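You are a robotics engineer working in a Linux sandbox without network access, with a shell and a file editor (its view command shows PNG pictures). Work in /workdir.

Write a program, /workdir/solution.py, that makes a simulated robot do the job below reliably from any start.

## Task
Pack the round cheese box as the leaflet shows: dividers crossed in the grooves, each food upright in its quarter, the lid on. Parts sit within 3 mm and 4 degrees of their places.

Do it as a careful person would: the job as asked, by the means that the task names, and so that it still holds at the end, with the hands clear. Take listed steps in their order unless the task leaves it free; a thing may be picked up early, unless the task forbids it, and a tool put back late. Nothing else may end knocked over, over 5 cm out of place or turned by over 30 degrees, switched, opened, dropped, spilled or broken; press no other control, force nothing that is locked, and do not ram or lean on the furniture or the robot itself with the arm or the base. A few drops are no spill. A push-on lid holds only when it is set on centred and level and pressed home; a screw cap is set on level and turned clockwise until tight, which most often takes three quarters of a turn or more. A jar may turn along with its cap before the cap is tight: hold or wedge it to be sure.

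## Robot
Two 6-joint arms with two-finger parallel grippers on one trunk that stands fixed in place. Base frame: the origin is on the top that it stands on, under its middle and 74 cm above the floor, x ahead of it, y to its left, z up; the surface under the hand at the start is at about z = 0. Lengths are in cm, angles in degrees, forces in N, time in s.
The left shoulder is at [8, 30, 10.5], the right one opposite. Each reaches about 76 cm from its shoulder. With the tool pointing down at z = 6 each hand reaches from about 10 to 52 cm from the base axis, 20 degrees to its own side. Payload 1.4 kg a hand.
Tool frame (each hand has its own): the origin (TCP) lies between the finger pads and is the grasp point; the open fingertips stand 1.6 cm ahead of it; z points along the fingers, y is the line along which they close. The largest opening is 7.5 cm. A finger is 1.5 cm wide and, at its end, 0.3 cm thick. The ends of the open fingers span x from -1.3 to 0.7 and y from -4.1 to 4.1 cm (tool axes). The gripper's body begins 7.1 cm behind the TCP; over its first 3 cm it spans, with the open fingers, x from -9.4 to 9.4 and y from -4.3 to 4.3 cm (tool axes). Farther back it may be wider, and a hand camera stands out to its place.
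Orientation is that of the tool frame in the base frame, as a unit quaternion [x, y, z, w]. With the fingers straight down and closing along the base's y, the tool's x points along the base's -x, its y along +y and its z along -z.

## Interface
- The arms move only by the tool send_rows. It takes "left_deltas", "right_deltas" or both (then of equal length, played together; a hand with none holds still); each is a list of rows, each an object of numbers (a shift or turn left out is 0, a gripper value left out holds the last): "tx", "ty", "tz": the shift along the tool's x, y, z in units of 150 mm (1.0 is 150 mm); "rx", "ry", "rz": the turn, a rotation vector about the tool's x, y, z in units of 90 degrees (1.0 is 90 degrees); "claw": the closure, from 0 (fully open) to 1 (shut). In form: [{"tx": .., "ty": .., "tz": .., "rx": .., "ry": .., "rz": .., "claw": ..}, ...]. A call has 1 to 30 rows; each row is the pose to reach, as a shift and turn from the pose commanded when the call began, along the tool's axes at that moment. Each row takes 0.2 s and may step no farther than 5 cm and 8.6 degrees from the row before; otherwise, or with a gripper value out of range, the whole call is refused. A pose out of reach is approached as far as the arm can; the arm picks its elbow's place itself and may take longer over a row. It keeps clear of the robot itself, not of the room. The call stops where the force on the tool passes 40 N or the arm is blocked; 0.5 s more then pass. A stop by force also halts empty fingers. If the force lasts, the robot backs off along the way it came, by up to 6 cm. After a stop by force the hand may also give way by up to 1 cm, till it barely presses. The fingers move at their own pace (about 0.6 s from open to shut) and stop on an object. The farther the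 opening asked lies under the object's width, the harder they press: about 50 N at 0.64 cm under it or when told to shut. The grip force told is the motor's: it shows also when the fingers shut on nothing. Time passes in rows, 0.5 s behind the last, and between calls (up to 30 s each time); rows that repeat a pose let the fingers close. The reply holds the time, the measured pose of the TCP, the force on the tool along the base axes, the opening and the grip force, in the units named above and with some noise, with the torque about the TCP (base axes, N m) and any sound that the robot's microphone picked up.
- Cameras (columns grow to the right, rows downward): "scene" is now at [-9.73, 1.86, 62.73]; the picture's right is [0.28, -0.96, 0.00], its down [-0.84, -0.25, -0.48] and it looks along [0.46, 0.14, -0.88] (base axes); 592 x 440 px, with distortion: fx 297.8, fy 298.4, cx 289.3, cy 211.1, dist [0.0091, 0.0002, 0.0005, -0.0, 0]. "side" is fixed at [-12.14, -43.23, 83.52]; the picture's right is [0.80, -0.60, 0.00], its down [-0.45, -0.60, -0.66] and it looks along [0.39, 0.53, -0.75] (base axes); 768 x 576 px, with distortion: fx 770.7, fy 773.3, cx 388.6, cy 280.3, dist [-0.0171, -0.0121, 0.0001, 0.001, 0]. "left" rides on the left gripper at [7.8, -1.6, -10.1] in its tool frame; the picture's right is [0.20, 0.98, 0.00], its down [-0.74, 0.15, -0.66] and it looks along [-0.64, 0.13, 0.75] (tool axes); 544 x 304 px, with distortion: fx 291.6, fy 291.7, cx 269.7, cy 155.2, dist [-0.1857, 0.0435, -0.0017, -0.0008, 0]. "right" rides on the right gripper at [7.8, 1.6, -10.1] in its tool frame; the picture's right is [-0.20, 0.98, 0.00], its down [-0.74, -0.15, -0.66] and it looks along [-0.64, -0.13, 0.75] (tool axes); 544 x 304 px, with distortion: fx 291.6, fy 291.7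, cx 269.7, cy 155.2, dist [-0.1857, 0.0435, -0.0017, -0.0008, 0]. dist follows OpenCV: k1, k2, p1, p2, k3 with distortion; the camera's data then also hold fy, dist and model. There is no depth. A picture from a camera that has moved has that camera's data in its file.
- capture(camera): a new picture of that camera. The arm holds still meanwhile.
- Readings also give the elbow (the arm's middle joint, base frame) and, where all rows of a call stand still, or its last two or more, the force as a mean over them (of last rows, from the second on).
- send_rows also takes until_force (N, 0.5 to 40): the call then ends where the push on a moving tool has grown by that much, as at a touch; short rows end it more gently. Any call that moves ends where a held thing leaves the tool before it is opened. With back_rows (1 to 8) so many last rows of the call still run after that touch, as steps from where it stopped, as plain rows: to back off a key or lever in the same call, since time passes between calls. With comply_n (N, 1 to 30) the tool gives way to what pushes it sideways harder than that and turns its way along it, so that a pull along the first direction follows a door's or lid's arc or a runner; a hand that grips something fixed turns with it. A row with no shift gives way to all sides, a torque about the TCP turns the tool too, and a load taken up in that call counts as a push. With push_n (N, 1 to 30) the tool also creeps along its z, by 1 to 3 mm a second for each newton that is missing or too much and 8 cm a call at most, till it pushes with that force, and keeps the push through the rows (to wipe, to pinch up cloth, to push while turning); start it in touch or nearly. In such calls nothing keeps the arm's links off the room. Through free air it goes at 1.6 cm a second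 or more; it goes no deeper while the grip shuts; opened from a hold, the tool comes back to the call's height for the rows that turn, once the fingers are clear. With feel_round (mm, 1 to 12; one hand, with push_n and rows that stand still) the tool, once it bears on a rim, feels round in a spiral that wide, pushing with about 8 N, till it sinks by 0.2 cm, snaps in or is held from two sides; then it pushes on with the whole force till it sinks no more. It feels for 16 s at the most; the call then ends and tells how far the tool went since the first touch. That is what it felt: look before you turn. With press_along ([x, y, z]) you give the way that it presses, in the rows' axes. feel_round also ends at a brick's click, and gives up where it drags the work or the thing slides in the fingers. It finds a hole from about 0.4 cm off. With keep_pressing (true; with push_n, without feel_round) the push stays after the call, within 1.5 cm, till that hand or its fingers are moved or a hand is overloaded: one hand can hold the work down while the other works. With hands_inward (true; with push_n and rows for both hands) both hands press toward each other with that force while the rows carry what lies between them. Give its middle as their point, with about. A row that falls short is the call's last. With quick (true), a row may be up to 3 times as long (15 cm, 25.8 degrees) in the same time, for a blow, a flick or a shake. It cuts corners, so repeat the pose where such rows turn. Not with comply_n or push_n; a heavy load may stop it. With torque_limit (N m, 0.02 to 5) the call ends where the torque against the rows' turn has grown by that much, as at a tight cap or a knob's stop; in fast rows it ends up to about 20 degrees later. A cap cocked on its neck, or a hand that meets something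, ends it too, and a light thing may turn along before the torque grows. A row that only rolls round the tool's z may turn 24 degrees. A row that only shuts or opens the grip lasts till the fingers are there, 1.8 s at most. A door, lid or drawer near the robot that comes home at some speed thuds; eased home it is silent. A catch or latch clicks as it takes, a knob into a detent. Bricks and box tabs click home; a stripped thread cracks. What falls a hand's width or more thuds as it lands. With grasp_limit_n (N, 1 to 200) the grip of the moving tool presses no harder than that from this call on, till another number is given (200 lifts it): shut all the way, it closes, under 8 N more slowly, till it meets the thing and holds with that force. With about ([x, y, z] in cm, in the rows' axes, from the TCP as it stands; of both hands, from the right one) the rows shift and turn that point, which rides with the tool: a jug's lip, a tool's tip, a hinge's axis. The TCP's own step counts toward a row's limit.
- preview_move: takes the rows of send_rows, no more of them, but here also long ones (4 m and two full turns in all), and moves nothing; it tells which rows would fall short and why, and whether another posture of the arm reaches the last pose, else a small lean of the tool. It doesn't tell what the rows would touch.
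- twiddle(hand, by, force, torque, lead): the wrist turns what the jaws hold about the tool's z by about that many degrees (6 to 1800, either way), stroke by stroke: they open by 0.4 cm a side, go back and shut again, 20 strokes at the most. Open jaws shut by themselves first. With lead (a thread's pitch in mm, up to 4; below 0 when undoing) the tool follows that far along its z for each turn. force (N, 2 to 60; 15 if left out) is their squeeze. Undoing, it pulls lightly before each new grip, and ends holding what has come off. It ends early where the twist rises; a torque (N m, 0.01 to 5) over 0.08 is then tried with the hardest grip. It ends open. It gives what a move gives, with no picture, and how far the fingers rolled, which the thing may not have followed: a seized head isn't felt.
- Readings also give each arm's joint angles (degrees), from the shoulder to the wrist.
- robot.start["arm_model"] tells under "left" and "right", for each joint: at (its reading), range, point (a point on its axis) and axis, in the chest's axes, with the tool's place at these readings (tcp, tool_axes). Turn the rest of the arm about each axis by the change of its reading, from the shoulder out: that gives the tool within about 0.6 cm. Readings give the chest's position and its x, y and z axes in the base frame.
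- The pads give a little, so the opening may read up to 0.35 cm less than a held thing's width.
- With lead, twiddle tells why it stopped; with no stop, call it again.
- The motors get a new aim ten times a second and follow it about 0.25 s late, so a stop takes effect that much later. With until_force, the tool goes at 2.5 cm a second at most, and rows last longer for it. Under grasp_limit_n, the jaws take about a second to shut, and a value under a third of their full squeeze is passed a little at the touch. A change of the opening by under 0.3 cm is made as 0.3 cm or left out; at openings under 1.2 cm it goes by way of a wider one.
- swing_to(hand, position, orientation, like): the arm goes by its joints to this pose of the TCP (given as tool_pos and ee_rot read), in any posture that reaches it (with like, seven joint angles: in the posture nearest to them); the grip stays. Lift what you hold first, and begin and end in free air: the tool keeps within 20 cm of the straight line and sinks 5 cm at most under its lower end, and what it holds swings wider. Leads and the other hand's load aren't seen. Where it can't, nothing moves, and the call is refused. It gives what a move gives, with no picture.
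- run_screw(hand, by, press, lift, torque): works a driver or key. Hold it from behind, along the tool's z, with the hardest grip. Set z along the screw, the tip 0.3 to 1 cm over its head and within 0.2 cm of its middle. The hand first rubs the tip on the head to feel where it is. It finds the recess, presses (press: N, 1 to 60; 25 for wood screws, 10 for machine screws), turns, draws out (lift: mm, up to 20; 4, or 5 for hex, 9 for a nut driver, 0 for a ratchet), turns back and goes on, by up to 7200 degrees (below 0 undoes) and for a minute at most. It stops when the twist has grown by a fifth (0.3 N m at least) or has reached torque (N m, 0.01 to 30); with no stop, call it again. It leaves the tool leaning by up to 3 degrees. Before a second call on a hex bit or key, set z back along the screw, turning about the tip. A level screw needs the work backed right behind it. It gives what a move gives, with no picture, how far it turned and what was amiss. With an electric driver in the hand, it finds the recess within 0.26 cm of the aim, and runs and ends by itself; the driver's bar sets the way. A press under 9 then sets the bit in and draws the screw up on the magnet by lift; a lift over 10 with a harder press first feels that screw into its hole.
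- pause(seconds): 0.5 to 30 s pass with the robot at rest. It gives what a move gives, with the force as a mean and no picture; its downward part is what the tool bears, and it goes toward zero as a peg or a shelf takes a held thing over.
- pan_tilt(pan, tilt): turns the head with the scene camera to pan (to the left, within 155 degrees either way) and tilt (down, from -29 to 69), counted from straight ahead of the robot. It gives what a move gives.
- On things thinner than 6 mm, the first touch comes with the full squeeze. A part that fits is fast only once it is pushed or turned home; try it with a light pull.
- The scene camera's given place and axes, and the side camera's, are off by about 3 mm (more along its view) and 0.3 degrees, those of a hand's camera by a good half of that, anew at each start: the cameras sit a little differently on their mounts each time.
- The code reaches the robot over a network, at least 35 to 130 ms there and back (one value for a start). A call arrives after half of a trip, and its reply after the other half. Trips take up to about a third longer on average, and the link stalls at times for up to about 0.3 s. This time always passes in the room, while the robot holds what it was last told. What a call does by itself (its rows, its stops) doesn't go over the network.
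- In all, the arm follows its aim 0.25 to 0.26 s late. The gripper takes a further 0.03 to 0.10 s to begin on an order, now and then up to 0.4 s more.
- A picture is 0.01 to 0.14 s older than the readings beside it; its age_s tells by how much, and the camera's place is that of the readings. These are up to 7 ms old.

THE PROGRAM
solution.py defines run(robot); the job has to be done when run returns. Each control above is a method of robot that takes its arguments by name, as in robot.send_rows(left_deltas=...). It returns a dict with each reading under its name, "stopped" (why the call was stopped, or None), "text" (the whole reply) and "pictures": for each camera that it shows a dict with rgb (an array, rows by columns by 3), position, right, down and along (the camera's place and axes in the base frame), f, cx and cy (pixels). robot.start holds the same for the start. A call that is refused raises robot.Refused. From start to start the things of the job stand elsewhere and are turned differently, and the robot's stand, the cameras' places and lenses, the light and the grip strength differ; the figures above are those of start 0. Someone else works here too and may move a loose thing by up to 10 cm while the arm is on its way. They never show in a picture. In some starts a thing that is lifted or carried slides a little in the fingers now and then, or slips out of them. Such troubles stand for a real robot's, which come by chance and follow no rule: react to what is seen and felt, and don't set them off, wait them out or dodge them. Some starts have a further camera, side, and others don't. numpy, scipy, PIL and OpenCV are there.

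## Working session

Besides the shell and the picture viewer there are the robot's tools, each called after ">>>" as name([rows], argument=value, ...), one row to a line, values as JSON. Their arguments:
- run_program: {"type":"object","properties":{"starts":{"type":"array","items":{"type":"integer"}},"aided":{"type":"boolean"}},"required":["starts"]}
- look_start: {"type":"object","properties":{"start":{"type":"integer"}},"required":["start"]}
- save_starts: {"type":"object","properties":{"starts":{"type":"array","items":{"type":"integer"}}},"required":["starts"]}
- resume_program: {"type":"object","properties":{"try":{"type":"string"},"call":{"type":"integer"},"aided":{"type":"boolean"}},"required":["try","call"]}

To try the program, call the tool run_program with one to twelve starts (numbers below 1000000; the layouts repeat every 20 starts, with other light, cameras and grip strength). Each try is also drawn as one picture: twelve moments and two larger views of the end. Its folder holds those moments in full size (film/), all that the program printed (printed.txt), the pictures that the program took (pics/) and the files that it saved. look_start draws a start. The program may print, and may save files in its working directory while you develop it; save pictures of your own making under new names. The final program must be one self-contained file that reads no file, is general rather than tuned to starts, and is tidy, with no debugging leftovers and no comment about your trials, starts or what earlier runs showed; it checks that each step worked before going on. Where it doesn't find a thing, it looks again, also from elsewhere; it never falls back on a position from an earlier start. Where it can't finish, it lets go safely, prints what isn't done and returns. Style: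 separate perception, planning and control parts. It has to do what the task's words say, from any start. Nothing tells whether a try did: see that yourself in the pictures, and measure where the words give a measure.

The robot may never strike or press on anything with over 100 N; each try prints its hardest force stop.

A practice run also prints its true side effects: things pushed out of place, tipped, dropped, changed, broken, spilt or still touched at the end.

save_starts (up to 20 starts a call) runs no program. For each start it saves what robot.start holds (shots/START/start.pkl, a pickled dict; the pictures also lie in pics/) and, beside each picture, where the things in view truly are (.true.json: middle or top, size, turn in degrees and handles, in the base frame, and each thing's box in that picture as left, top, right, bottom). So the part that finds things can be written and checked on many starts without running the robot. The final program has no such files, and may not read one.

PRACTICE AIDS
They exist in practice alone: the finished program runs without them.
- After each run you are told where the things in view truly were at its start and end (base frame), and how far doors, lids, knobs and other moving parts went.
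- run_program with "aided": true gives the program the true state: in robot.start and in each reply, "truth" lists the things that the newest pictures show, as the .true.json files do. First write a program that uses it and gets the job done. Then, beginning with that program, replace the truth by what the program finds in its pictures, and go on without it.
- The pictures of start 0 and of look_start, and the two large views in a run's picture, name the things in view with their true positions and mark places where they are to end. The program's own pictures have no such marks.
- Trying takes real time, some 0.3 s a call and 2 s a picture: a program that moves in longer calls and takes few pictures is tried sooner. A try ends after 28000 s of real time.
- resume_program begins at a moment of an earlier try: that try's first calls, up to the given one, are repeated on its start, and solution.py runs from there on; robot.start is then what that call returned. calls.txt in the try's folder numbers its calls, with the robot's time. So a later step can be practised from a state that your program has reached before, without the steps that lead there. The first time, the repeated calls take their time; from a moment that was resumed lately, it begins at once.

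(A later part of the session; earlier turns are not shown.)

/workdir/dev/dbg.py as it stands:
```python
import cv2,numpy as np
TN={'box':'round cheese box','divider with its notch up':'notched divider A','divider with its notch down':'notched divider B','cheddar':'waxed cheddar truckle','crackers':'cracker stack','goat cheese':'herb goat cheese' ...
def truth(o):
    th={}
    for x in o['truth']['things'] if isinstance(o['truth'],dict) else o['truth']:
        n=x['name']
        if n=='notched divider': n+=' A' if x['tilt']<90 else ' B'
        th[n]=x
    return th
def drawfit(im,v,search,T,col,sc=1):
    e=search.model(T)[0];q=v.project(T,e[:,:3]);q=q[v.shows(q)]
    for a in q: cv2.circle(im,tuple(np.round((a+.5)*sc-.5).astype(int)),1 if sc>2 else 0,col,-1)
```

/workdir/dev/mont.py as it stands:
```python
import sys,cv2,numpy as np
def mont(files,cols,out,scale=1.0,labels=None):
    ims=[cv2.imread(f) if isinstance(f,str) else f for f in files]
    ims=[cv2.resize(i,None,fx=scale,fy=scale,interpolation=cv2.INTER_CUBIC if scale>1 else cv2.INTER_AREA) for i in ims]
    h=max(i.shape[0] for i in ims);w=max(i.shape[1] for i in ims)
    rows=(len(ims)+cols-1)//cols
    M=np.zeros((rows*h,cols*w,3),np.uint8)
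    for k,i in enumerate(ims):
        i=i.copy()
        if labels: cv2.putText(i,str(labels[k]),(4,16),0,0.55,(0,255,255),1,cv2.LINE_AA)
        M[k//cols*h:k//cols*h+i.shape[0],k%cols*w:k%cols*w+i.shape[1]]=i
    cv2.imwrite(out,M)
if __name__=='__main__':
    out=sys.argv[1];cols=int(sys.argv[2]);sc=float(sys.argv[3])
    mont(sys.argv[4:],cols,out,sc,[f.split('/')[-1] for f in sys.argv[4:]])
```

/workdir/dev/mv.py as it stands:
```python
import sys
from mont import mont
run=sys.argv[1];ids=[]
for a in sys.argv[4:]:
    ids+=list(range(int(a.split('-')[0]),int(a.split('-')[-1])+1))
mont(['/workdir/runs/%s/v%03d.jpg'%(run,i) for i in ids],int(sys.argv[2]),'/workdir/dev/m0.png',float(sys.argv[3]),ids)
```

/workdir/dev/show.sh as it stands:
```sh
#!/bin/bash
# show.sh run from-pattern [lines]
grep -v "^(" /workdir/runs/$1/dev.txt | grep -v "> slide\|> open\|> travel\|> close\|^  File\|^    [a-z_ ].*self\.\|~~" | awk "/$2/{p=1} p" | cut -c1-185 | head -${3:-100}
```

```bash
cd /workdir; for s in 42 43 44 46 53; do echo "== $s"; grep -n -B7 "SETBACK" runs/012_start$s/dev.txt | grep -v "> slide\|> open\|> travel\|> close" | cut -c1-190 | head -34; done
```

```text
== 42
475-    #177 t363 l 18 rows   rd [27.40 15.80 10.37]y-37.1 p20.1 r0.5 F [1 1 -1] w 2.48 34.4  
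476-   PIC 63 left #178
477-     obs box out of view
478-     obs lid ok n209 q0.80 c0.72 off [-0.01 -0.02 -0.62] [-0.0 0.2 0.0] est [-0.20 0.05 8.30] tilt0.5 err [-0.09 -0.14 0.10] tilt1
479-   PIC 64 scene #179
480-     obs box FAIL n96 q0.85 c0.26 off [-0.10 -0.07 0.09] [-0.1 -0.0 -0.0] est [27.93 15.49 2.78] tilt0.2 yaw-87.3 TRUE [27.6 15.6 2.8] yaw-87.0
481-     obs box FAIL n96 q0.85 c0.26 off [-0.10 -0.07 0.09] [-0.1 -0.0 -0.0] est [27.93 15.49 2.78] tilt0.2 yaw-87.3 TRUE [27.6 15.6 2.8] yaw-87.0
482:   SETBACK the box is not where it was expected
--
513-    #193 t413 l 29 rows   rd [27.29 15.75 10.88]y-45.2 p20.8 r0.2 F [1 0 -0] w 2.48 34.5  
514-   PIC 70 left #194
515-     obs box out of view
516-     obs lid ok n208 q0.80 c0.68 off [0.00 -0.01 -0.01] [-0.0 -0.0 0.0] est [-0.05 -0.17 8.80] tilt0.3 err [-0.03 -0.25 0.10] tilt0
517-   PIC 71 scene #195
518-     obs box FAIL n96 q0.86 c0.25 off [-0.09 -0.09 0.10] [-0.1 -0.0 -0.0] est [27.95 15.47 2.78] tilt0.2 yaw-87.3 TRUE [27.6 15.6 2.8] yaw-87.0
519-     obs box FAIL n96 q0.86 c0.25 off [-0.10 -0.09 0.10] [-0.1 -0.0 -0.0] est [27.95 15.47 2.78] tilt0.2 yaw-87.3 TRUE [27.6 15.6 2.8] yaw-87.0
520:   SETBACK the box is not where it was expected
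--
549-    #208 t463 l 30 rows   rd [27.12 15.69 10.83]y-29.9 p20.4 r0.6 F [1 0 0] w 2.44 33.1  
550-   PIC 77 left #209
551-     obs box out of view
552-     obs lid ok n207 q0.82 c0.73 off [-0.00 -0.01 -0.27] [-0.0 0.1 0.0] est [-0.17 -0.20 8.47] tilt0.4 err [-0.06 -0.28 0.07] tilt0
553-   PIC 78 scene #210
554-     obs box FAIL n94 q0.85 c0.26 off [-0.11 -0.11 0.10] [-0.1 -0.0 -0.0] est [27.96 15.45 2.78] tilt0.2 yaw-87.3 TRUE [27.6 15.6 2.8] yaw-87.0
555-     obs box FAIL n94 q0.84 c0.26 off [-0.12 -0.11 0.10] [-0.1 -0.0 -0.0] est [27.96 15.45 2.78] tilt0.2 yaw-87.3 TRUE [27.6 15.6 2.8] yaw-87.0
556:   SETBACK the box is not where it was expected
--
587-    #224 t513 l 30 rows   rd [27.31 15.70 11.10]y-29.8 p20.2 r0.6 F [2 0 -0] w 2.44 31.9  
588-   PIC 84 left #225
589-     obs box out of view
590-     obs lid ok n210 q0.89 c0.71 off [-0.15 0.01 -0.25] [0.0 3.0 -0.0] est [-0.21 -0.06 8.52] tilt3.3 err [-0.10 -0.24 0.12] tilt3
591-   PIC 85 scene #226
592-     obs box FAIL n114 q0.82 c0.27 off [-0.16 -0.11 0.06] [-0.1 -0.0 0.0] est [27.95 15.45 2.78] tilt0.2 yaw-87.4 TRUE [27.6 15.6 2.8] yaw-87.0
593-     obs box FAIL n114 q0.82 c0.27 off [-0.17 -0.11 0.06] [-0.1 -0.0 -0.0] est [27.95 15.45 2.78] tilt0.2 yaw-87.4 TRUE [27.6 15.6 2.8] yaw-87.0
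== 43
214-     obs box ok n224 q0.86 c0.73 off [0.09 -0.05 0.03] [0.1 -0.0 -0.2] est [30.54 10.29 2.80] tilt0.1 yaw-94.0 TRUE [30.7 10.1 2.8] yaw-94.0
215-     obs B ok n24 q0.96 c0.95 off [0.18 -0.00 0.00] [-0.0 -1.8 -0.0] est [0.03 -0.00 6.06] tilt0.2 yaw89.8 err [0.03 -0.00 0.36] tilt179
216-   > push [27.18 10.48 2.04]y-4.3 p30.8 r0.5 12
217-    #86 t167 r 17 rows {'until_force': 16}  rd [27.69 10.27 4.52]y-2.2 p31.8 r-0.1 F [-0 2 9] w 0.34 36.0  
218-   PIC 35 right #87
219-     obs box ok n224 q0.87 c0.78 off [0.06 0.01 -0.08] [0.0 -0.1 -2.1] est [30.54 10.29 2.80] tilt0.1 yaw-94.0 TRUE [30.7 10.1 2.8] yaw-95.0
220-     obs B out of view
221:   SETBACK the divider with its notch down did not go home
--
683-     #254 t497 l 2 rows   rd [32.78 34.60 3.94]y4.6 p18.5 r-1.6 F [1 -0 1] w 4.68 0.0  
684-     settled [0.08 0.06 0.10] [-0.1 -0.1 -0.1]
686-    #255 t500 l 7 rows {'grasp_limit_n': 40} 1.0 rd [32.76 34.55 3.92]y4.3 p18.5 r-1.5 F [0 0 1] w 2.46 35.0  
687-    #256 t501 l 1 rows   rd [32.76 34.55 3.92]y4.3 p18.5 r-1.5 F [-1 0 1] w 2.46 34.8  
689-    #257 t502 l 8 rows   rd [32.70 34.53 10.22]y4.4 p18.5 r-1.5 F [0 1 -1] w 0.62 0.0 stopped in row 7 (left hand): the held thing left the tool; the commanded pose is now the measured o
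690:    SETBACK the left hand was stopped: stopped in row 7 (left hand): the held thing left the tool; the commanded pose is now the measured one
--
777-     #286 t563 l 3 rows   rd [30.58 11.13 8.52]y-53.9 p18.9 r-1.9 F [0 -0 0] w 4.58 0.0  
778-   PIC 107 left #287
779-     obs box out of view
780-     obs lid ok n210 q0.74 c0.81 off [0.01 -0.12 0.06] [-0.6 -0.1 -0.0] est [-0.02 0.01 6.54] tilt0.2 err [-0.02 0.02 0.14] tilt0
781- PACKED lid [0.02 0.14 0.15] est [-0.02 0.01 6.54] tilt0.2 err [-0.02 0.02 0.14] tilt0
783:  SETBACK there is no clear route for the left hand
784-> work
785- > withdraw
786- > survey
788:   SETBACK there is no clear route for the left hand
789-> work
790- > withdraw
791- > survey
793:   SETBACK there is no clear route for the left hand
794-> work
795- > withdraw
796- > survey
798:   SETBACK there is no clear route for the left hand
== 44
564-    #213 t408 l 18 rows   rd [27.16 16.84 9.89]y-31.9 p18.6 r-1.5 F [-0 0 -2] w 2.5 31.8  
565-   PIC 73 left #214
566-     obs box out of view
567-     obs lid ok n204 q0.79 c0.64 off [-0.00 -0.00 0.02] [0.1 -0.1 -0.0] est [0.01 -0.05 8.80] tilt0.4 err [-0.08 -0.04 0.10] tilt1
568-   PIC 74 scene #215
569-     obs box FAIL n118 q0.81 c0.27 off [-0.02 -0.20 0.04] [-0.0 -0.0 -0.0] est [27.45 16.43 2.80] tilt0.1 yaw-97.2 TRUE [27.5 16.6 2.8] yaw-97.0
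570-     obs box FAIL n118 q0.80 c0.27 off [-0.03 -0.20 0.02] [-0.0 -0.0 -0.0] est [27.45 16.43 2.80] tilt0.1 yaw-97.2 TRUE [27.5 16.6 2.8] yaw-97.0
571:   SETBACK the box is not where it was expected
--
600-    #228 t457 l 29 rows   rd [27.17 16.98 9.82]y-39.2 p18.9 r-1.9 F [2 -1 0] w 2.5 32.1  
601-   PIC 80 left #229
602-     obs box out of view
603-     obs lid ok n204 q0.75 c0.63 off [-0.00 -0.00 0.02] [0.0 -0.0 -0.0] est [-0.05 -0.10 8.73] tilt0.3 err [-0.03 -0.08 0.13] tilt0
604-   PIC 81 scene #230
605-     obs box FAIL n116 q0.83 c0.28 off [-0.00 -0.21 0.05] [-0.0 -0.0 0.0] est [27.47 16.44 2.79] tilt0.1 yaw-97.2 TRUE [27.5 16.6 2.8] yaw-97.0
606-     obs box FAIL n116 q0.83 c0.27 off [-0.01 -0.22 0.03] [-0.0 -0.0 -0.0] est [27.47 16.44 2.79] tilt0.1 yaw-97.2 TRUE [27.5 16.6 2.8] yaw-97.0
607:   SETBACK the box is not where it was expected
--
638-    #244 t507 l 29 rows   rd [27.19 16.89 9.86]y-31.5 p18.5 r-1.4 F [1 2 -1] w 2.5 32.2  
639-   PIC 87 left #245
640-     obs box out of view
641-     obs lid ok n203 q0.77 c0.65 off [0.01 -0.00 0.01] [0.0 -0.1 -0.0] est [-0.04 -0.07 8.78] tilt0.4 err [-0.01 -0.15 0.08] tilt1
642-   PIC 88 scene #246
643-     obs box FAIL n120 q0.82 c0.27 off [0.03 -0.23 0.07] [0.0 0.0 0.0] est [27.47 16.44 2.79] tilt0.2 yaw-97.1 TRUE [27.5 16.6 2.8] yaw-97.0
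644-     obs box FAIL n120 q0.82 c0.27 off [0.01 -0.23 0.05] [-0.0 0.0 0.0] est [27.47 16.44 2.79] tilt0.2 yaw-97.1 TRUE [27.5 16.6 2.8] yaw-97.0
645:   SETBACK the box is not where it was expected
== 46
601-    #231 t427 l 18 rows   rd [29.84 9.40 10.67]y-44.2 p22.6 r-1.2 F [-0 1 1] w 2.49 35.2  
602-   PIC 73 left #232
603-     obs box out of view
604-     obs lid ok n201 q0.81 c0.66 off [0.02 0.01 -0.00] [0.1 -0.1 -0.0] est [-0.15 -0.03 8.88] tilt0.1 err [-0.05 -0.12 0.08] tilt0
605-   PIC 74 scene #233
606-     obs box FAIL n126 q0.66 c0.27 off [-0.17 -0.01 0.06] [-0.1 -0.0 -0.0] est [31.04 10.01 2.80] tilt0.1 yaw-89.0 TRUE [30.4 9.7 2.8] yaw-89.0
607-     obs box FAIL n126 q0.64 c0.27 off [-0.18 -0.02 0.06] [-0.1 -0.0 -0.0] est [31.04 10.01 2.80] tilt0.1 yaw-89.0 TRUE [30.4 9.7 2.8] yaw-89.0
608:   SETBACK the box is not where it was expected
--
639-    #248 t476 l 20 rows   rd [29.64 9.29 10.49]y-36.5 p22.2 r-1.3 F [2 -0 -0] w 2.49 35.4  
640-   PIC 80 left #249
641-     obs box out of view
642-     obs lid ok n201 q0.77 c0.67 off [0.00 -0.00 0.00] [0.0 0.0 -0.0] est [-0.12 -0.17 8.71] tilt0.5 err [-0.01 -0.06 0.11] tilt0
643-   PIC 81 scene #250
644-     obs box FAIL n104 q0.75 c0.21 off [-0.16 -0.03 0.06] [-0.1 -0.0 -0.0] est [31.06 10.00 2.80] tilt0.1 yaw-89.1 TRUE [30.4 9.7 2.8] yaw-89.0
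645-     obs box FAIL n104 q0.75 c0.21 off [-0.18 -0.04 0.06] [-0.1 -0.0 -0.0] est [31.06 10.00 2.80] tilt0.1 yaw-89.1 TRUE [30.4 9.7 2.8] yaw-89.0
646:   SETBACK the box is not where it was expected
--
679-    #266 t527 l 20 rows   rd [29.76 9.36 10.47]y-36.4 p21.9 r-1.4 F [1 0 1] w 2.49 35.3  
680-   PIC 87 left #267
681-     obs box out of view
682-     obs lid ok n201 q0.83 c0.69 off [0.00 -0.01 -0.01] [-0.0 0.0 0.0] est [-0.20 -0.12 8.69] tilt0.6 err [-0.09 -0.11 0.09] tilt1
683-   PIC 88 scene #268
684-     obs box FAIL n115 q0.75 c0.21 off [-0.20 -0.07 0.08] [-0.1 -0.0 -0.0] est [31.07 9.98 2.80] tilt0.1 yaw-89.0 TRUE [30.4 9.7 2.8] yaw-89.0
685-     obs box FAIL n115 q0.75 c0.21 off [-0.22 -0.07 0.08] [-0.1 -0.0 -0.0] est [31.07 9.98 2.80] tilt0.1 yaw-89.0 TRUE [30.4 9.7 2.8] yaw-89.0
686:   SETBACK the box is not where it was expected
--
719-    #284 t578 l 20 rows   rd [29.93 9.45 10.50]y-59.6 p22.6 r-0.6 F [2 -1 -0] w 2.49 35.1  
720-   PIC 94 left #285
721-     obs box out of view
722-     obs lid ok n208 q0.85 c0.67 off [-0.18 -0.01 -0.00] [-0.0 4.2 0.0] est [-0.13 -0.15 8.70] tilt4.4 err [-0.02 -0.13 0.10] tilt4
723-   PIC 95 scene #286
724-     obs box FAIL n116 q0.78 c0.21 off [-0.13 -0.02 0.07] [-0.1 -0.0 -0.0] est [31.07 9.97 2.80] tilt0.1 yaw-89.0 TRUE [30.4 9.7 2.8] yaw-89.0
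725-     obs box FAIL n116 q0.75 c0.21 off [-0.14 -0.03 0.07] [-0.1 -0.0 -0.0] est [31.07 9.97 2.80] tilt0.1 yaw-89.0 TRUE [30.4 9.7 2.8] yaw-89.0
== 53
574-    #212 t381 l 20 rows   rd [21.76 20.69 10.29]y-14.6 p14.2 r-0.2 F [1 1 1] w 2.5 38.9  
575-   PIC 73 left #213
576-     obs box out of view
577-     obs lid ok n196 q0.87 c0.57 off [-0.00 -0.00 0.02] [0.1 -0.1 -0.0] est [-0.24 -0.06 8.89] tilt0.5 err [-0.12 -0.06 0.09] tilt1
578-   PIC 74 scene #214
579-     obs box FAIL n118 q0.70 c0.28 off [-0.15 -0.14 -0.02] [-0.0 -0.0 -0.0] est [22.36 20.47 2.78] tilt0.1 yaw-84.4 TRUE [22.2 20.4 2.8] yaw-85.0
580-     obs box FAIL n118 q0.68 c0.28 off [-0.17 -0.13 -0.04] [-0.0 -0.0 -0.0] est [22.36 20.47 2.78] tilt0.1 yaw-84.4 TRUE [22.2 20.4 2.8] yaw-85.0
581:   SETBACK the box is not where it was expected
```

```bash
cd /workdir; sed -n 590,680p runs/012_start42/dev.txt | grep -v "> slide\|> open\|> travel\|> close" | cut -c1-190 | head -60; cd dev; python mv.py 012_start46 2 0.8 74 73
```

```text
     obs lid ok n210 q0.89 c0.71 off [-0.15 0.01 -0.25] [0.0 3.0 -0.0] est [-0.21 -0.06 8.52] tilt3.3 err [-0.10 -0.24 0.12] tilt3
   PIC 85 scene #226
     obs box FAIL n114 q0.82 c0.27 off [-0.16 -0.11 0.06] [-0.1 -0.0 0.0] est [27.95 15.45 2.78] tilt0.2 yaw-87.4 TRUE [27.6 15.6 2.8] yaw-87.0
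     obs box FAIL n114 q0.82 c0.27 off [-0.17 -0.11 0.06] [-0.1 -0.0 -0.0] est [27.95 15.45 2.78] tilt0.2 yaw-87.4 TRUE [27.6 15.6 2.8] yaw-87.0
   SETBACK the box is not where it was expected
> work
 > withdraw
   #227 t516 l 3 rows   rd [27.26 15.86 12.07]y-29.9 p20.0 r0.7 F [0 -0 0] w 2.44 32.1  
 > survey
   #228 t522 l 30 rows   rd [31.65 50.80 13.47]y39.3 p20.2 r0.3 F [-3 -3 -3] w 2.37 34.3  
   #229 t525 l 30 rows   rd [24.44 60.00 13.99]y57.9 p20.6 r0.2 F [0 0 -0] w 0.0 46.1 stopped in row 6 (left hand): the held thing left the tool; the commanded pose is now the measured one 
   SETBACK the left hand was stopped: stopped in row 6 (left hand): the held thing left the tool; the commanded pose is now the measured one
> work
 > withdraw
 > survey
   #230 t529 l 16 rows   rd [-6.79 68.34 14.96]y105.4 p21.1 r0.3 F [1 -2 -1] w 0.0 46.1  
  PIC 86 scene #231
    obs box ok n311 q0.74 c0.66 off [-0.03 0.01 -0.21] [-0.1 0.0 0.0] est [27.92 15.45 2.77] tilt0.2 yaw-87.3 TRUE [27.6 15.6 2.8] yaw-87.0
    obs lid FAIL n326 q0.15 c0.54 off [-0.16 -0.06 -0.09] [-0.0 0.1 -0.0] est [-44.90 -1.00 11.23] tilt3.3 err [-2.15 -3.27 8.72] tilt4
 > calibrate right
   #232 t535 r 23 rows  0.0 rd [22.12 9.76 14.73]y63.3 p27.1 r1.4 F [-1 -3 -1] w 7.5 0.1  
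  PIC 87 right #233
    obs box ok n209 q0.76 c0.77 off [-0.10 -0.09 0.03] [-0.0 0.1 0.0] est [27.92 15.47 2.78] tilt0.2 yaw-87.4 TRUE [27.6 15.6 2.8] yaw-87.0
    obs lid FAIL n19 q0.37 cnan off [-0.09 0.10 0.11] [-0.0 -0.0 0.1] est [-43.23 2.58 2.07] tilt0.2 err [-0.48 0.33 -0.44] tilt4
  PIC 88 right #234
   #235 t539 r 11 rows  0.0 rd [27.62 13.80 10.97]y104.5 p19.4 r-2.3 F [-2 -4 -2] w 7.5 0.0  
  PIC 89 right #236
    obs box ok n250 q0.80 c0.82 off [0.07 0.05 -0.04] [-0.3 0.2 -0.0] est [27.97 15.44 2.78] tilt0.2 yaw-87.3 TRUE [27.6 15.6 2.8] yaw-87.0
    obs lid FAIL n320 q0.26 c0.73 off [-0.22 0.17 0.12] [-0.0 0.0 0.2] est [-43.26 2.60 2.07] tilt0.2 err [-0.51 0.29 -0.43] tilt4
   #237 t545 r 20 rows  0.0 rd [19.47 15.08 12.41]y21.8 p27.4 r5.2 F [-1 -3 -2] w 7.5 0.1  
  PIC 90 right #238
    obs box ok n295 q0.86 c0.76 off [-0.04 -0.09 0.07] [0.0 0.1 0.0] est [27.95 15.45 2.78] tilt0.2 yaw-87.3 TRUE [27.6 15.6 2.8] yaw-87.0
    obs lid FAIL n147 q0.33 c0.75 off [-0.01 -0.07 0.09] [-0.0 0.0 -0.1] est [-43.25 2.58 2.07] tilt0.2 err [-0.51 0.30 -0.43] tilt4
 > calibrate left
   #239 t552 r 27 rows   rd [30.14 -29.54 31.34]y-0.5 p54.3 r1.0 F [-0 1 -2] w 7.5 0.1  
   #240 t557 l 22 rows  0.0 rd [30.08 44.38 14.37]y29.8 p21.5 r0.2 F [4 4 3] w 7.5 0.1  
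   #241 t561 l 21 rows  0.0 rd [19.57 19.77 13.82]y-35.8 p22.6 r0.6 F [2 -1 1] w 7.5 0.0  
  PIC 91 left #242
    obs box ok n331 q0.88 c0.71 off [-0.05 -0.16 0.05] [0.0 -0.0 -0.0] est [27.93 15.46 2.78] tilt0.2 yaw-87.3 TRUE [27.6 15.6 2.8] yaw-87.0
   #243 t565 l 11 rows  0.0 rd [22.44 14.17 11.84]y3.7 p14.8 r0.2 F [-0 1 -1] w 7.5 0.0  
  PIC 92 left #244
    obs box ok n286 q0.83 c0.82 off [0.03 -0.04 -0.01] [-0.2 0.0 -0.1] est [27.95 15.45 2.78] tilt0.2 yaw-87.3 TRUE [27.6 15.6 2.8] yaw-87.0
   #245 t571 l 20 rows  0.0 rd [25.04 22.93 10.72]y-76.8 p30.9 r2.0 F [-1 -1 -0] w 7.5 0.1  
  PIC 93 left #246
    obs box ok n321 q0.90 c0.74 off [-0.13 -0.04 -0.01] [0.1 -0.2 -0.2] est [27.94 15.47 2.78] tilt0.2 yaw-87.3 TRUE [27.6 15.6 2.8] yaw-87.0
 > inspect
   #247 t578 l 27 rows  0.0 rd [25.75 13.62 11.98]y33.9 p4.9 r0.1 F [1 0 1] w 7.5 0.0  
  PIC 94 left #248
    obs box ok n267 q0.88 c0.86 off [-0.01 -0.05 -0.06] [-0.2 0.1 -0.0] est [27.94 15.46 2.78] tilt0.2 yaw-87.3 TRUE [27.6 15.6 2.8] yaw-87.0
    obs lid FAIL n180 q0.43 c0.78 off [-0.34 0.14 0.06] [0.0 0.0 0.1] est [-43.25 2.64 2.08] tilt0.2 err [-0.50 0.35 -0.43] tilt4
    obs cheddar ok n34 q0.91 c0.83 off [-0.01 -0.14 0.04] [-0.0 -0.1 -0.0] est [3.19 3.14 2.35] tilt0.0 err [0.04 -0.11 -0.07] tilt0
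    obs crackers ok n60 q0.88 c0.92 off [-0.01 0.00 0.02] [-0.0 -0.0 -0.0] est [-3.26 3.24 2.54] tilt0.0 err [-0.01 -0.01 -0.06] tilt0
    obs goat ok n56 q0.77 c0.60 off [0.01 0.01 -0.11] [0.0 0.1 0.0] est [-3.24 -3.21 2.27] tilt0.3 err [-0.08 -0.04 -0.01] tilt0
    obs jar ok n47 q0.74 c0.87 off [0.04 0.01 -0.10] [0.1 -0.0 0.0] est [3.15 -3.14 2.65] tilt0.1 err [-0.00 -0.08 -0.04] tilt0
   #249 t583 l 17 rows  0.0 rd [25.58 16.23 11.91]y-36.2 p5.4 r-0.4 F [1 -0 -0] w 7.5 0.1  
  PIC 95 left #250
    obs box ok n258 q0.90 c0.90 off [0.03 -0.08 -0.05] [-0.2 0.1 -0.2] est [27.93 15.46 2.78] tilt0.2 yaw-87.3 TRUE [27.6 15.6 2.8] yaw-87.0
    obs cheddar ok n27 q0.89 c0.86 off [-0.20 -0.06 0.08] [-0.0 -0.0 -0.0] est [3.19 3.14 2.35] tilt0.0 err [0.04 -0.11 -0.07] tilt0
    obs crackers ok n63 q0.83 c0.79 off [-0.05 0.05 0.08] [-0.1 -0.0 -0.0] est [-3.26 3.24 2.54] tilt0.0 err [-0.00 -0.01 -0.06] tilt0
    obs goat ok n49 q0.73 c0.73 off [-0.05 -0.02 -0.16] [0.0 -0.0 0.0] est [-3.24 -3.21 2.28] tilt0.3 err [-0.08 -0.05 -0.01] tilt0
```

View /workdir/dev/m0.png

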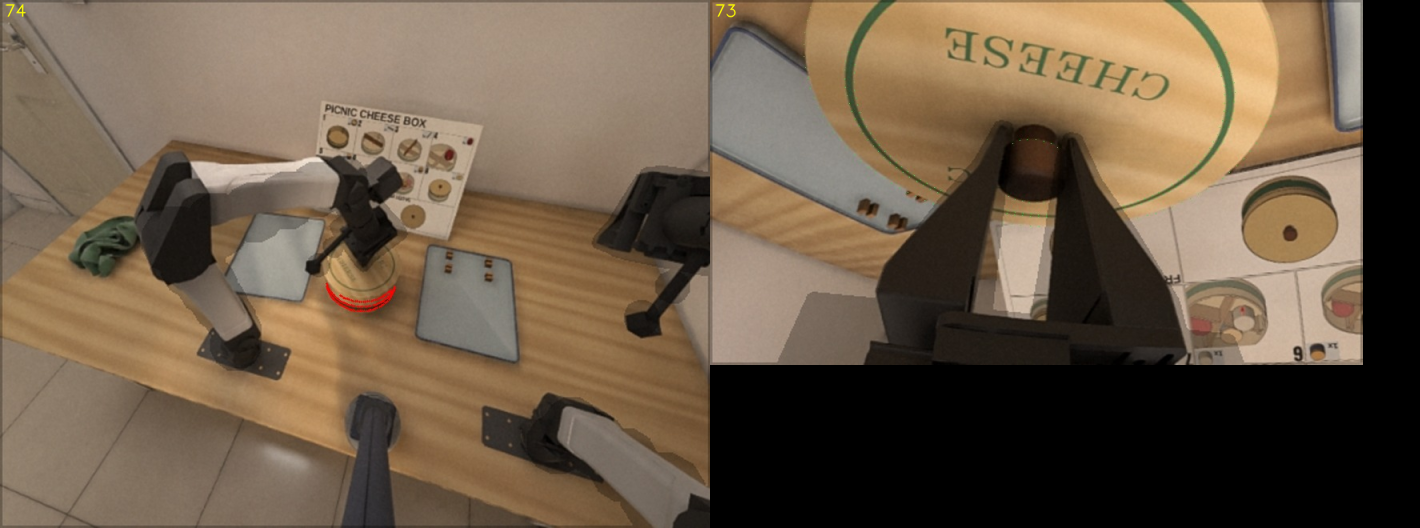

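```bash
cd /workdir; sed -n 178,222p runs/012_start43/dev.txt | grep -v "> slide\|> open\|> travel\|> close" | cut -c1-170; ./dev/show.sh 012_start48 "place_food goat" 34 | cut -c1-170
```

```text
     obs box ok n221 q0.88 c0.77 off [0.03 -0.02 0.07] [-0.0 0.0 -0.1] est [30.55 10.29 2.80] tilt0.1 yaw-94.0 TRUE [30.7 10.2 2.8] yaw-94.0
     obs B ok n31 q1.00 c0.93 off [-0.18 0.01 -0.35] [-0.0 3.7 0.0] est [0.04 0.07 7.29] tilt0.3 yaw90.1 err [-0.05 0.07 0.59] tilt175
   PIC 29 scene #73
     obs box ok n148 q0.64 c0.49 off [-0.21 0.02 -0.09] [-0.0 -0.0 -0.2] est [30.56 10.31 2.80] tilt0.1 yaw-94.0 TRUE [30.7 10.2 2.8] yaw-94.0
     obs B ok n31 q0.87 c0.99 off [0.00 -0.01 -0.06] [0.0 0.7 0.0] est [0.04 0.07 7.29] tilt0.3 yaw90.1 err [-0.05 0.07 0.59] tilt175
   > settle [27.16 10.51 8.78]y-4.3 p30.8 r0.4 0.07
     #74 t148 r 2 rows   rd [27.65 10.33 9.12]y-2.3 p31.1 r-0.8 F [1 7 2] w 0.34 36.6  
     settled [0.07 0.02 0.03] [0.0 0.0 0.4]
    #75 t150 r 7 rows   rd [27.68 10.32 7.84]y-2.0 p31.2 r-0.9 F [0 1 1] w 0.34 36.4  
   PIC 30 right #76
     obs box ok n223 q0.83 c0.76 off [0.04 -0.02 0.03] [0.1 -0.1 -0.1] est [30.55 10.30 2.80] tilt0.1 yaw-94.0 TRUE [30.7 10.2 2.8] yaw-94.0
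     obs B ok n25 q1.00 c0.90 off [-0.14 0.01 -0.21] [-0.0 2.6 -0.0] est [-0.03 0.07 6.28] tilt0.1 yaw90.0 err [-0.02 0.08 0.58] tilt175
   > push [27.16 10.50 2.65]y-4.3 p31.0 r0.4 8
    #77 t154 r 15 rows {'until_force': 16}  rd [27.64 10.38 4.54]y-2.2 p32.0 r-0.1 F [-1 2 8] w 0.34 36.0  
   PIC 31 right #78
     obs box ok n221 q0.88 c0.78 off [-0.00 0.01 -0.04] [0.0 -0.1 -1.8] est [30.55 10.30 2.80] tilt0.1 yaw-94.0 TRUE [30.8 10.2 2.8] yaw-95.0
     obs B out of view
    #79 t157 r 8 rows   rd [27.62 10.16 8.90]y-1.6 p31.4 r-1.5 F [-0 -3 -2] w 0.34 35.4  
   PIC 32 right #80
     obs box ok n221 q0.88 c0.76 off [0.17 0.04 0.08] [0.0 0.0 -0.3] est [30.55 10.30 2.80] tilt0.1 yaw-94.0 TRUE [30.7 10.1 2.8] yaw-94.0
     obs B ok n32 q1.00 c0.88 off [0.16 -0.00 -0.09] [-0.0 -1.3 -0.0] est [0.05 -0.00 7.33] tilt0.3 yaw90.3 err [-0.04 -0.01 0.43] tilt180
   PIC 33 scene #81
     obs box ok n142 q0.64 c0.43 off [-0.08 0.02 0.02] [-0.0 -0.1 0.1] est [30.55 10.30 2.80] tilt0.1 yaw-94.0 TRUE [30.7 10.1 2.8] yaw-94.0
     obs B ok n32 q0.88 c0.90 off [0.02 -0.03 -0.14] [0.0 -0.5 0.1] est [0.05 -0.00 7.32] tilt0.3 yaw90.3 err [-0.04 -0.00 0.42] tilt180
   > settle [27.17 10.49 8.82]y-4.3 p30.9 r0.5 0.07
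     #82 t159 r 2 rows   rd [27.55 10.18 9.12]y-1.8 p31.1 r-1.2 F [-1 -6 -2] w 0.34 35.7  
     #83 t160 r 2 rows   rd [27.61 10.23 9.15]y-1.9 p31.2 r-0.9 F [1 1 1] w 0.34 36.0  
     settled [-0.02 -0.00 0.04] [-0.2 -0.0 -0.1]
    #84 t162 r 7 rows   rd [27.61 10.22 7.64]y-2.3 p31.2 r-0.8 F [1 1 0] w 0.34 36.3  
   PIC 34 right #85
     obs box ok n224 q0.86 c0.73 off [0.09 -0.05 0.03] [0.1 -0.0 -0.2] est [30.54 10.29 2.80] tilt0.1 yaw-94.0 TRUE [30.7 10.1 2.8] yaw-94.0
     obs B ok n24 q0.96 c0.95 off [0.18 -0.00 0.00] [-0.0 -1.8 -0.0] est [0.03 -0.00 6.06] tilt0.2 yaw89.8 err [0.03 -0.00 0.36] tilt179
   > push [27.18 10.48 2.04]y-4.3 p30.8 r0.5 12
    #86 t167 r 17 rows {'until_force': 16}  rd [27.69 10.27 4.52]y-2.2 p31.8 r-0.1 F [-0 2 9] w 0.34 36.0  
   PIC 35 right #87
     obs box ok n224 q0.87 c0.78 off [0.06 0.01 -0.08] [0.0 -0.1 -2.1] est [30.54 10.29 2.80] tilt0.1 yaw-94.0 TRUE [30.7 10.1 2.8] yaw-95.0
     obs B out of view
   SETBACK the divider with its notch down did not go home
> work
  > place_food goat [0.00 0.00 0.00]y-135.0 p0.0 r180.0
    #131 t255 l 25 rows   rd [27.07 13.11 9.35]y-35.9 p39.3 r1.2 F [1 -2 1] w 4.06 6.7  
   PIC 46 left #132
     obs box ok n210 q0.91 c0.81 off [-0.05 -0.06 0.09] [0.0 -0.1 1.0] est [30.85 9.48 2.79] tilt0.0 yaw-80.3 TRUE [30.6 9.9 2.8] yaw-80.0
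     obs goat ok n47 q0.83 c0.75 off [-0.02 -0.02 -0.02] [-0.1 -0.3 0.0] est [-3.23 -3.14 8.54] tilt0.2 err [-0.07 -0.13 0.14] tilt1
    #133 t257 l 3 rows   rd [26.85 13.13 8.38]y-36.0 p38.8 r1.2 F [1 1 -0] w 4.06 6.2  
   > settle [26.55 12.53 9.00]y-35.4 p40.0 r0.1 0.15
     settled [-0.09 -0.00 -0.06] [0.2 0.3 0.1]
   PIC 47 left #134
     obs box ok n197 q0.88 c0.79 off [0.09 -0.20 0.02] [0.1 -0.0 0.1] est [30.66 9.35 2.79] tilt0.0 yaw-80.2 TRUE [30.6 9.9 2.8] yaw-80.0
     obs goat ok n47 q0.83 c0.75 off [-0.02 -0.02 -0.00] [-0.1 -0.1 0.0] est [-3.40 -3.19 7.55] tilt0.4 err [-0.01 -0.03 0.04] tilt1
    #135 t260 l 9 rows   rd [26.76 12.89 3.57]y-35.9 p39.2 r1.5 F [1 0 2] w 4.06 6.7  
   PIC 48 left #136
     obs box ok n208 q0.88 c0.80 off [0.07 0.04 0.06] [0.0 0.0 0.4] est [30.72 9.35 2.79] tilt0.0 yaw-80.2 TRUE [30.6 9.9 2.8] yaw-80.0
   > settle [26.42 12.40 3.61]y-35.2 p40.0 r0.1 0.06
     #137 t261 l 2 rows   rd [27.06 12.72 3.38]y-35.8 p40.1 r1.2 F [-1 -1 2] w 4.06 6.9  
     #138 t262 l 2 rows   rd [27.08 12.70 3.31]y-35.8 p40.1 r1.2 F [-1 2 1] w 4.06 6.5  
     #139 t263 l 2 rows   rd [27.13 12.75 3.31]y-35.6 p40.0 r1.2 F [1 -1 1] w 4.06 6.4  
     #140 t264 l 2 rows   rd [27.10 12.74 3.31]y-35.6 p40.0 r1.2 F [-0 0 1] w 4.06 6.9  
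     #141 t265 l 2 rows   rd [27.10 12.74 3.30]y-35.8 p40.0 r1.3 F [0 -2 2] w 4.06 6.5  
     #142 t266 l 2 rows   rd [27.06 12.70 3.30]y-35.9 p40.0 r1.4 F [1 -1 2] w 4.06 6.5  
     #143 t267 l 2 rows   rd [27.09 12.75 3.27]y-35.9 p39.9 r1.3 F [1 -1 1] w 4.06 7.1  
     settled [0.27 -0.20 0.23] [0.1 -0.8 -0.2]
   > let_go goat box
     #144 t268 l 2 rows  0.38 rd [27.00 12.76 3.27]y-35.9 p39.7 r1.3 F [-0 0 1] w 4.63 0.0  
     #145 t270 l 7 rows   rd [26.47 13.22 7.60]y-36.8 p37.2 r1.9 F [-1 0 -1] w 4.66 0.0  
   PIC 49 left #146
     obs box ok n279 q0.92 c0.74 off [-0.32 -0.29 -0.01] [-0.1 -0.0 0.6] est [30.41 9.63 2.79] tilt0.0 yaw-79.6 TRUE [30.3 10.0 2.8] yaw-80.0
     obs goat ok n24 q0.92 c0.95 off [0.37 -0.07 -0.01] [-0.1 -0.0 0.0] est [-2.77 -2.89 2.26] tilt0.0 err [-0.02 -0.04 -0.04] tilt0
 PACKED goat [0.60 0.01 0.02] est [-2.77 -2.89 2.26] tilt0.0 err [-0.02 -0.04 -0.04] tilt0
 > pack jar
  > pick jar right [-1.08 0.00 4.02]y0.0 p25.0 r0.0
    #147 t278 l 22 rows   rd [32.68 50.36 11.82]y37.0 p28.9 r3.2 F [-2 -2 -3] w 4.66 0.0  
    #148 t283 l 22 rows   rd [-6.31 68.10 16.14]y106.8 p20.9 r1.6 F [1 -2 -1] w 4.66 0.0  
```

```bash
cd /workdir/dev; cat t5.py; cat common.py | head -40; grep -h "pick \(goat\|cheddar\|crackers\|jar\)\|PACKED \(goat\|cheddar\|crackers\|jar\)" ../runs/012_start{46,48,53,51,44}/dev.txt | cut -c1-120 | paste - - | sed 's/  */ /g' | cut -c1-150
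```

```text
from sol import *
import sol,common,time,sys
from dbg import *
np.set_printoptions(precision=1,suppress=True,linewidth=200)
for s in range(20):
    st,th=common.load(s)
    B=Belief(st,{h:Linkage(st,h) for h in HANDS});P=Planner(B)
    box=Box();parts=leaflet_steps();leaf=Leaflet()
    for t in [box,leaf]+parts:
        x=th[TN[t.name]];T=pose(about(Z,x['yaw']),x['centre'][:2]+[x['foot_top_z'][0]])
        if t is leaf: T=T@pose(p=-9.3*Y)
        B.put(t,T,[.1]*6)
    line='';t0=time.time()
    for p in parts:
        goal=B.place(box)@p.seat;g=P.grasp(p,B.place(p),goal)
        if g is None: line+=' | %s NONE'%p.name[:4]
        else:
            pk=B.place(p)@g.turn@g.grip;B.put(p,B.tool(g.hand)@invert(g.grip),[.1]*6);B.hand_over(p,g.hand)
            pl=goal@P.turn_for(p,goal)@g.grip;tip=apply(g.grip,Z[None]*1.6)[0];o=P.opening(g.hand,pl,p)
            line+=' |%s %d p%d c%.2f+%.1f f%.1f'%(g.hand[0].upper(),tool_angles(pl)[0],round(tool_angles(pl)[1]),P.clearance(g.hand,pl,o,[p]),o-p.width,P.freedom(g.hand,pl))
        B.put(p,goal,[.1]*6);B.hand_over(p,box)
    print(s,line)
print(time.time()-t0,[P.freedom(h,P.rest_pose(h)) for h in HANDS])
import json,pickle,numpy as np,cv2
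def load(s):
    d=pickle.load(open(f'/workdir/shots/{s}/start.pkl','rb'))
    th={}
    for c in d['pictures']:
        for x in json.load(open(f'/workdir/shots/{s}/pics/000_{c}.true.json'))['things']:
            n=x['name']
            if n=='notched divider': n+=' A' if x['tilt']<90 else ' B'
            th[n]=x
    return d,th
def proj(p,P):
    P=np.asarray(P,float)
    R=np.array([p['right'],p['down'],p['along']])
    q=(P-np.array(p['position']))@R.T
    x=q[...,0]/q[...,2];y=q[...,1]/q[...,2]
    k1,k2,p1,p2,k3=p['dist']
    r2=x*x+y*y;k=1+k1*r2+k2*r2*r2+k3*r2**3
    xd=x*k+2*p1*x*y+p2*(r2+2*x*x);yd=y*k+p1*(r2+2*y*y)+2*p2*x*y
    return np.stack([xd*p['f']+p['cx'],yd*p['fy']+p['cy']],-1)
def warp(p,O,U,V,w,h):
    g=np.array(O)+np.arange(w)[None,:,None]*np.array(U)+np.arange(h)[:,None,None]*np.array(V)
    uv=proj(p,g).astype(np.float32)
    return cv2.remap(p['rgb'],uv[...,0],uv[...,1],cv2.INTER_CUBIC)
def logpics(run):
    "list of (picture dict, camera name, last reading dict, truth)"
    l=pickle.load(open(f'/workdir/runs/{run}/log.pkl','rb'));out=[];last=l[0][2]
    for n,k,o in l[1:]:
        if 'time' in o: last=o
        if n=='capture':
            for c,p in o['pictures'].items(): out.append((p,c,last,o.get('truth')))
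    return l[0][2],out
def grid(im,x0,y0,k,step=1):
    im=np.ascontiguousarray(im)
    for x in range(int(np.ceil(x0)),int(x0+im.shape[1]*k)+1,step):
        c=int(round((x-x0)/k));o=im.copy();cv2.line(o,(c,0),(c,im.shape[0]),(0,255,255),1);im=cv2.addWeighted(o,.6 if x==0 else .25,im,.4 if x==0 else .75,0);cv2.putText(im,str(x),(c+2,12),0,.4,(0,255,0),1)
    for y in range(int(np.ceil(y0)),int(y0+im.shape[0]*k)+1,step):
        c=int(round((y-y0)/k));o=im.copy();cv2.line(o,(0,c),(im.shape[1],c),(0,255,255),1);im=cv2.addWeighted(o,.6 if y==0 else .25,im,.4 if y==0 else .75,0);cv2.putText(im,str(y),(2,c-2),0,.4,(0,255,0),1)
    return im
 > pick cheddar right [-0.95 0.00 3.92]y0.0 p20.0 r0.0	 PACKED cheddar [0.11 -0.00 0.01] est [3.25 3.14 2.36] tilt0.0 err [0.01 0.10 -0.05] tilt0
 > pick crackers left [0.25 0.00 4.25]y0.0 p20.0 r0.0	 PACKED crackers [0.04 0.00 0.01] est [-3.26 3.21 2.53] tilt0.0 err [-0.11 -0.04 -0.07] tilt0
 > pick goat left [-0.63 0.00 3.43]y0.0 p40.0 r0.0	 PACKED goat [0.41 0.01 0.02] est [-2.99 -2.94 2.26] tilt0.0 err [0.07 0.01 -0.04] tilt0
 > pick jar right [-1.08 0.00 4.02]y0.0 p25.0 r0.0	 PACKED jar [0.20 0.00 0.01] est [3.11 -3.11 2.64] tilt0.0 err [-0.03 0.05 -0.06] tilt0
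 > pick goat left [-1.08 0.00 3.65]y0.0 p25.0 r0.0	 PACKED goat [0.16 0.00 0.02] est [-3.15 -3.13 2.25] tilt0.0 err [0.11 0.02 -0.04] tilt0
 > pick cheddar right [-0.41 0.00 3.97]y0.0 p15.0 r0.0	 PACKED cheddar [0.13 0.00 0.01] est [3.33 3.15 2.36] tilt0.0 err [0.06 -0.05 -0.04] tilt0
 > pick crackers left [0.25 0.00 4.25]y0.0 p20.0 r0.0	 PACKED crackers [0.02 0.00 0.01] est [-3.23 3.27 2.53] tilt0.0 err [0.06 -0.03 -0.07] tilt0
 > pick goat left [-0.63 0.00 3.43]y0.0 p40.0 r0.0	 PACKED goat [0.60 0.01 0.02] est [-2.77 -2.89 2.26] tilt0.0 err [-0.02 -0.04 -0.04] tilt0
 > pick jar right [-1.08 0.00 4.02]y0.0 p25.0 r0.0	 PACKED jar [0.04 0.00 0.01] est [3.22 -3.22 2.64] tilt0.0 err [0.04 -0.01 -0.06] tilt0
 > pick goat left [-1.08 0.00 3.65]y0.0 p25.0 r0.0	 PACKED goat [0.17 0.00 0.02] est [-3.10 -3.17 2.25] tilt0.0 err [0.13 0.11 -0.05] tilt0
 > pick cheddar left [0.39 0.00 3.97]y0.0 p15.0 r0.0	 PACKED cheddar [0.24 -0.00 0.01] est [3.07 3.09 2.36] tilt0.0 err [-0.04 -0.02 -0.04] tilt0
 > pick crackers left [0.12 0.00 4.33]y0.0 p10.0 r0.0	 PACKED crackers [0.12 -0.00 0.01] est [-3.17 3.16 2.52] tilt0.0 err [-0.07 0.04 -0.08] tilt0
 > pick goat right [-0.92 0.00 3.51]y0.0 p35.0 r0.0	 PACKED goat [0.25 0.00 0.04] est [-3.50 -3.24 2.25] tilt0.0 err [-0.26 0.06 -0.04] tilt0
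 > pick jar right [-1.08 0.00 4.02]y0.0 p25.0 r0.0	 PACKED jar [0.18 0.00 0.01] est [3.08 -3.20 2.64] tilt0.0 err [-0.02 0.02 -0.06] tilt0
 > pick cheddar left [0.39 0.00 3.97]y0.0 p15.0 r0.0	 PACKED cheddar [0.17 -0.00 0.02] est [3.09 3.19 2.36] tilt0.0 err [-0.03 -0.01 -0.05] tilt0
 > pick cheddar left [0.25 0.00 3.92]y0.0 p20.0 r0.0	 PACKED cheddar [0.21 -0.00 0.01] est [3.06 3.16 2.36] tilt0.0 err [-0.00 0.01 -0.05] tilt0
 > pick crackers left [0.12 0.00 4.33]y0.0 p10.0 r0.0	 PACKED crackers [0.05 -0.00 0.01] est [-3.21 3.22 2.52] tilt0.0 err [0.04 0.06 -0.08] tilt0
 > pick goat right [-1.20 0.00 3.59]y0.0 p30.0 r0.0	 PACKED goat [0.09 0.00 0.00] est [-3.33 -3.29 2.25] tilt0.0 err [0.02 -0.01 -0.04] tilt0
 > pick jar right [-1.08 0.00 4.02]y0.0 p25.0 r0.0	 PACKED jar [0.07 0.00 0.01] est [3.18 -3.25 2.64] tilt0.0 err [0.01 0.01 -0.06] tilt0
 > pick cheddar left [0.39 0.00 3.97]y0.0 p15.0 r0.0	 PACKED cheddar [0.14 -0.00 0.01] est [3.17 3.13 2.36] tilt0.0 err [0.00 -0.02 -0.05] tilt0
 > pick cheddar left [0.25 0.00 3.92]y0.0 p20.0 r0.0	 PACKED cheddar [0.19 -0.00 0.01] est [3.11 3.11 2.36] tilt0.0 err [-0.03 0.01 -0.05] tilt0
 > pick crackers left [0.12 0.00 4.33]y0.0 p10.0 r0.0	 PACKED crackers [0.08 0.00 0.02] est [-3.22 3.18 2.53] tilt0.0 err [-0.10 0.03 -0.07] tilt0
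 > pick goat left [-1.08 0.00 3.65]y0.0 p25.0 r0.0	 PACKED goat [0.21 0.00 0.01] est [-3.20 -3.04 2.25] tilt0.0 err [0.02 0.11 -0.04] tilt0
 > pick jar right [-1.08 0.00 4.02]y0.0 p25.0 r0.0	 PACKED jar [0.11 0.00 0.00] est [3.14 -3.22 2.64] tilt0.0 err [-0.11 0.09 -0.07] tilt0
 > pick cheddar left [0.39 0.00 3.97]y0.0 p15.0 r0.0	 PACKED cheddar [0.07 -0.00 0.02] est [3.18 3.23 2.36] tilt0.0 err [-0.04 0.00 -0.05] tilt0
```

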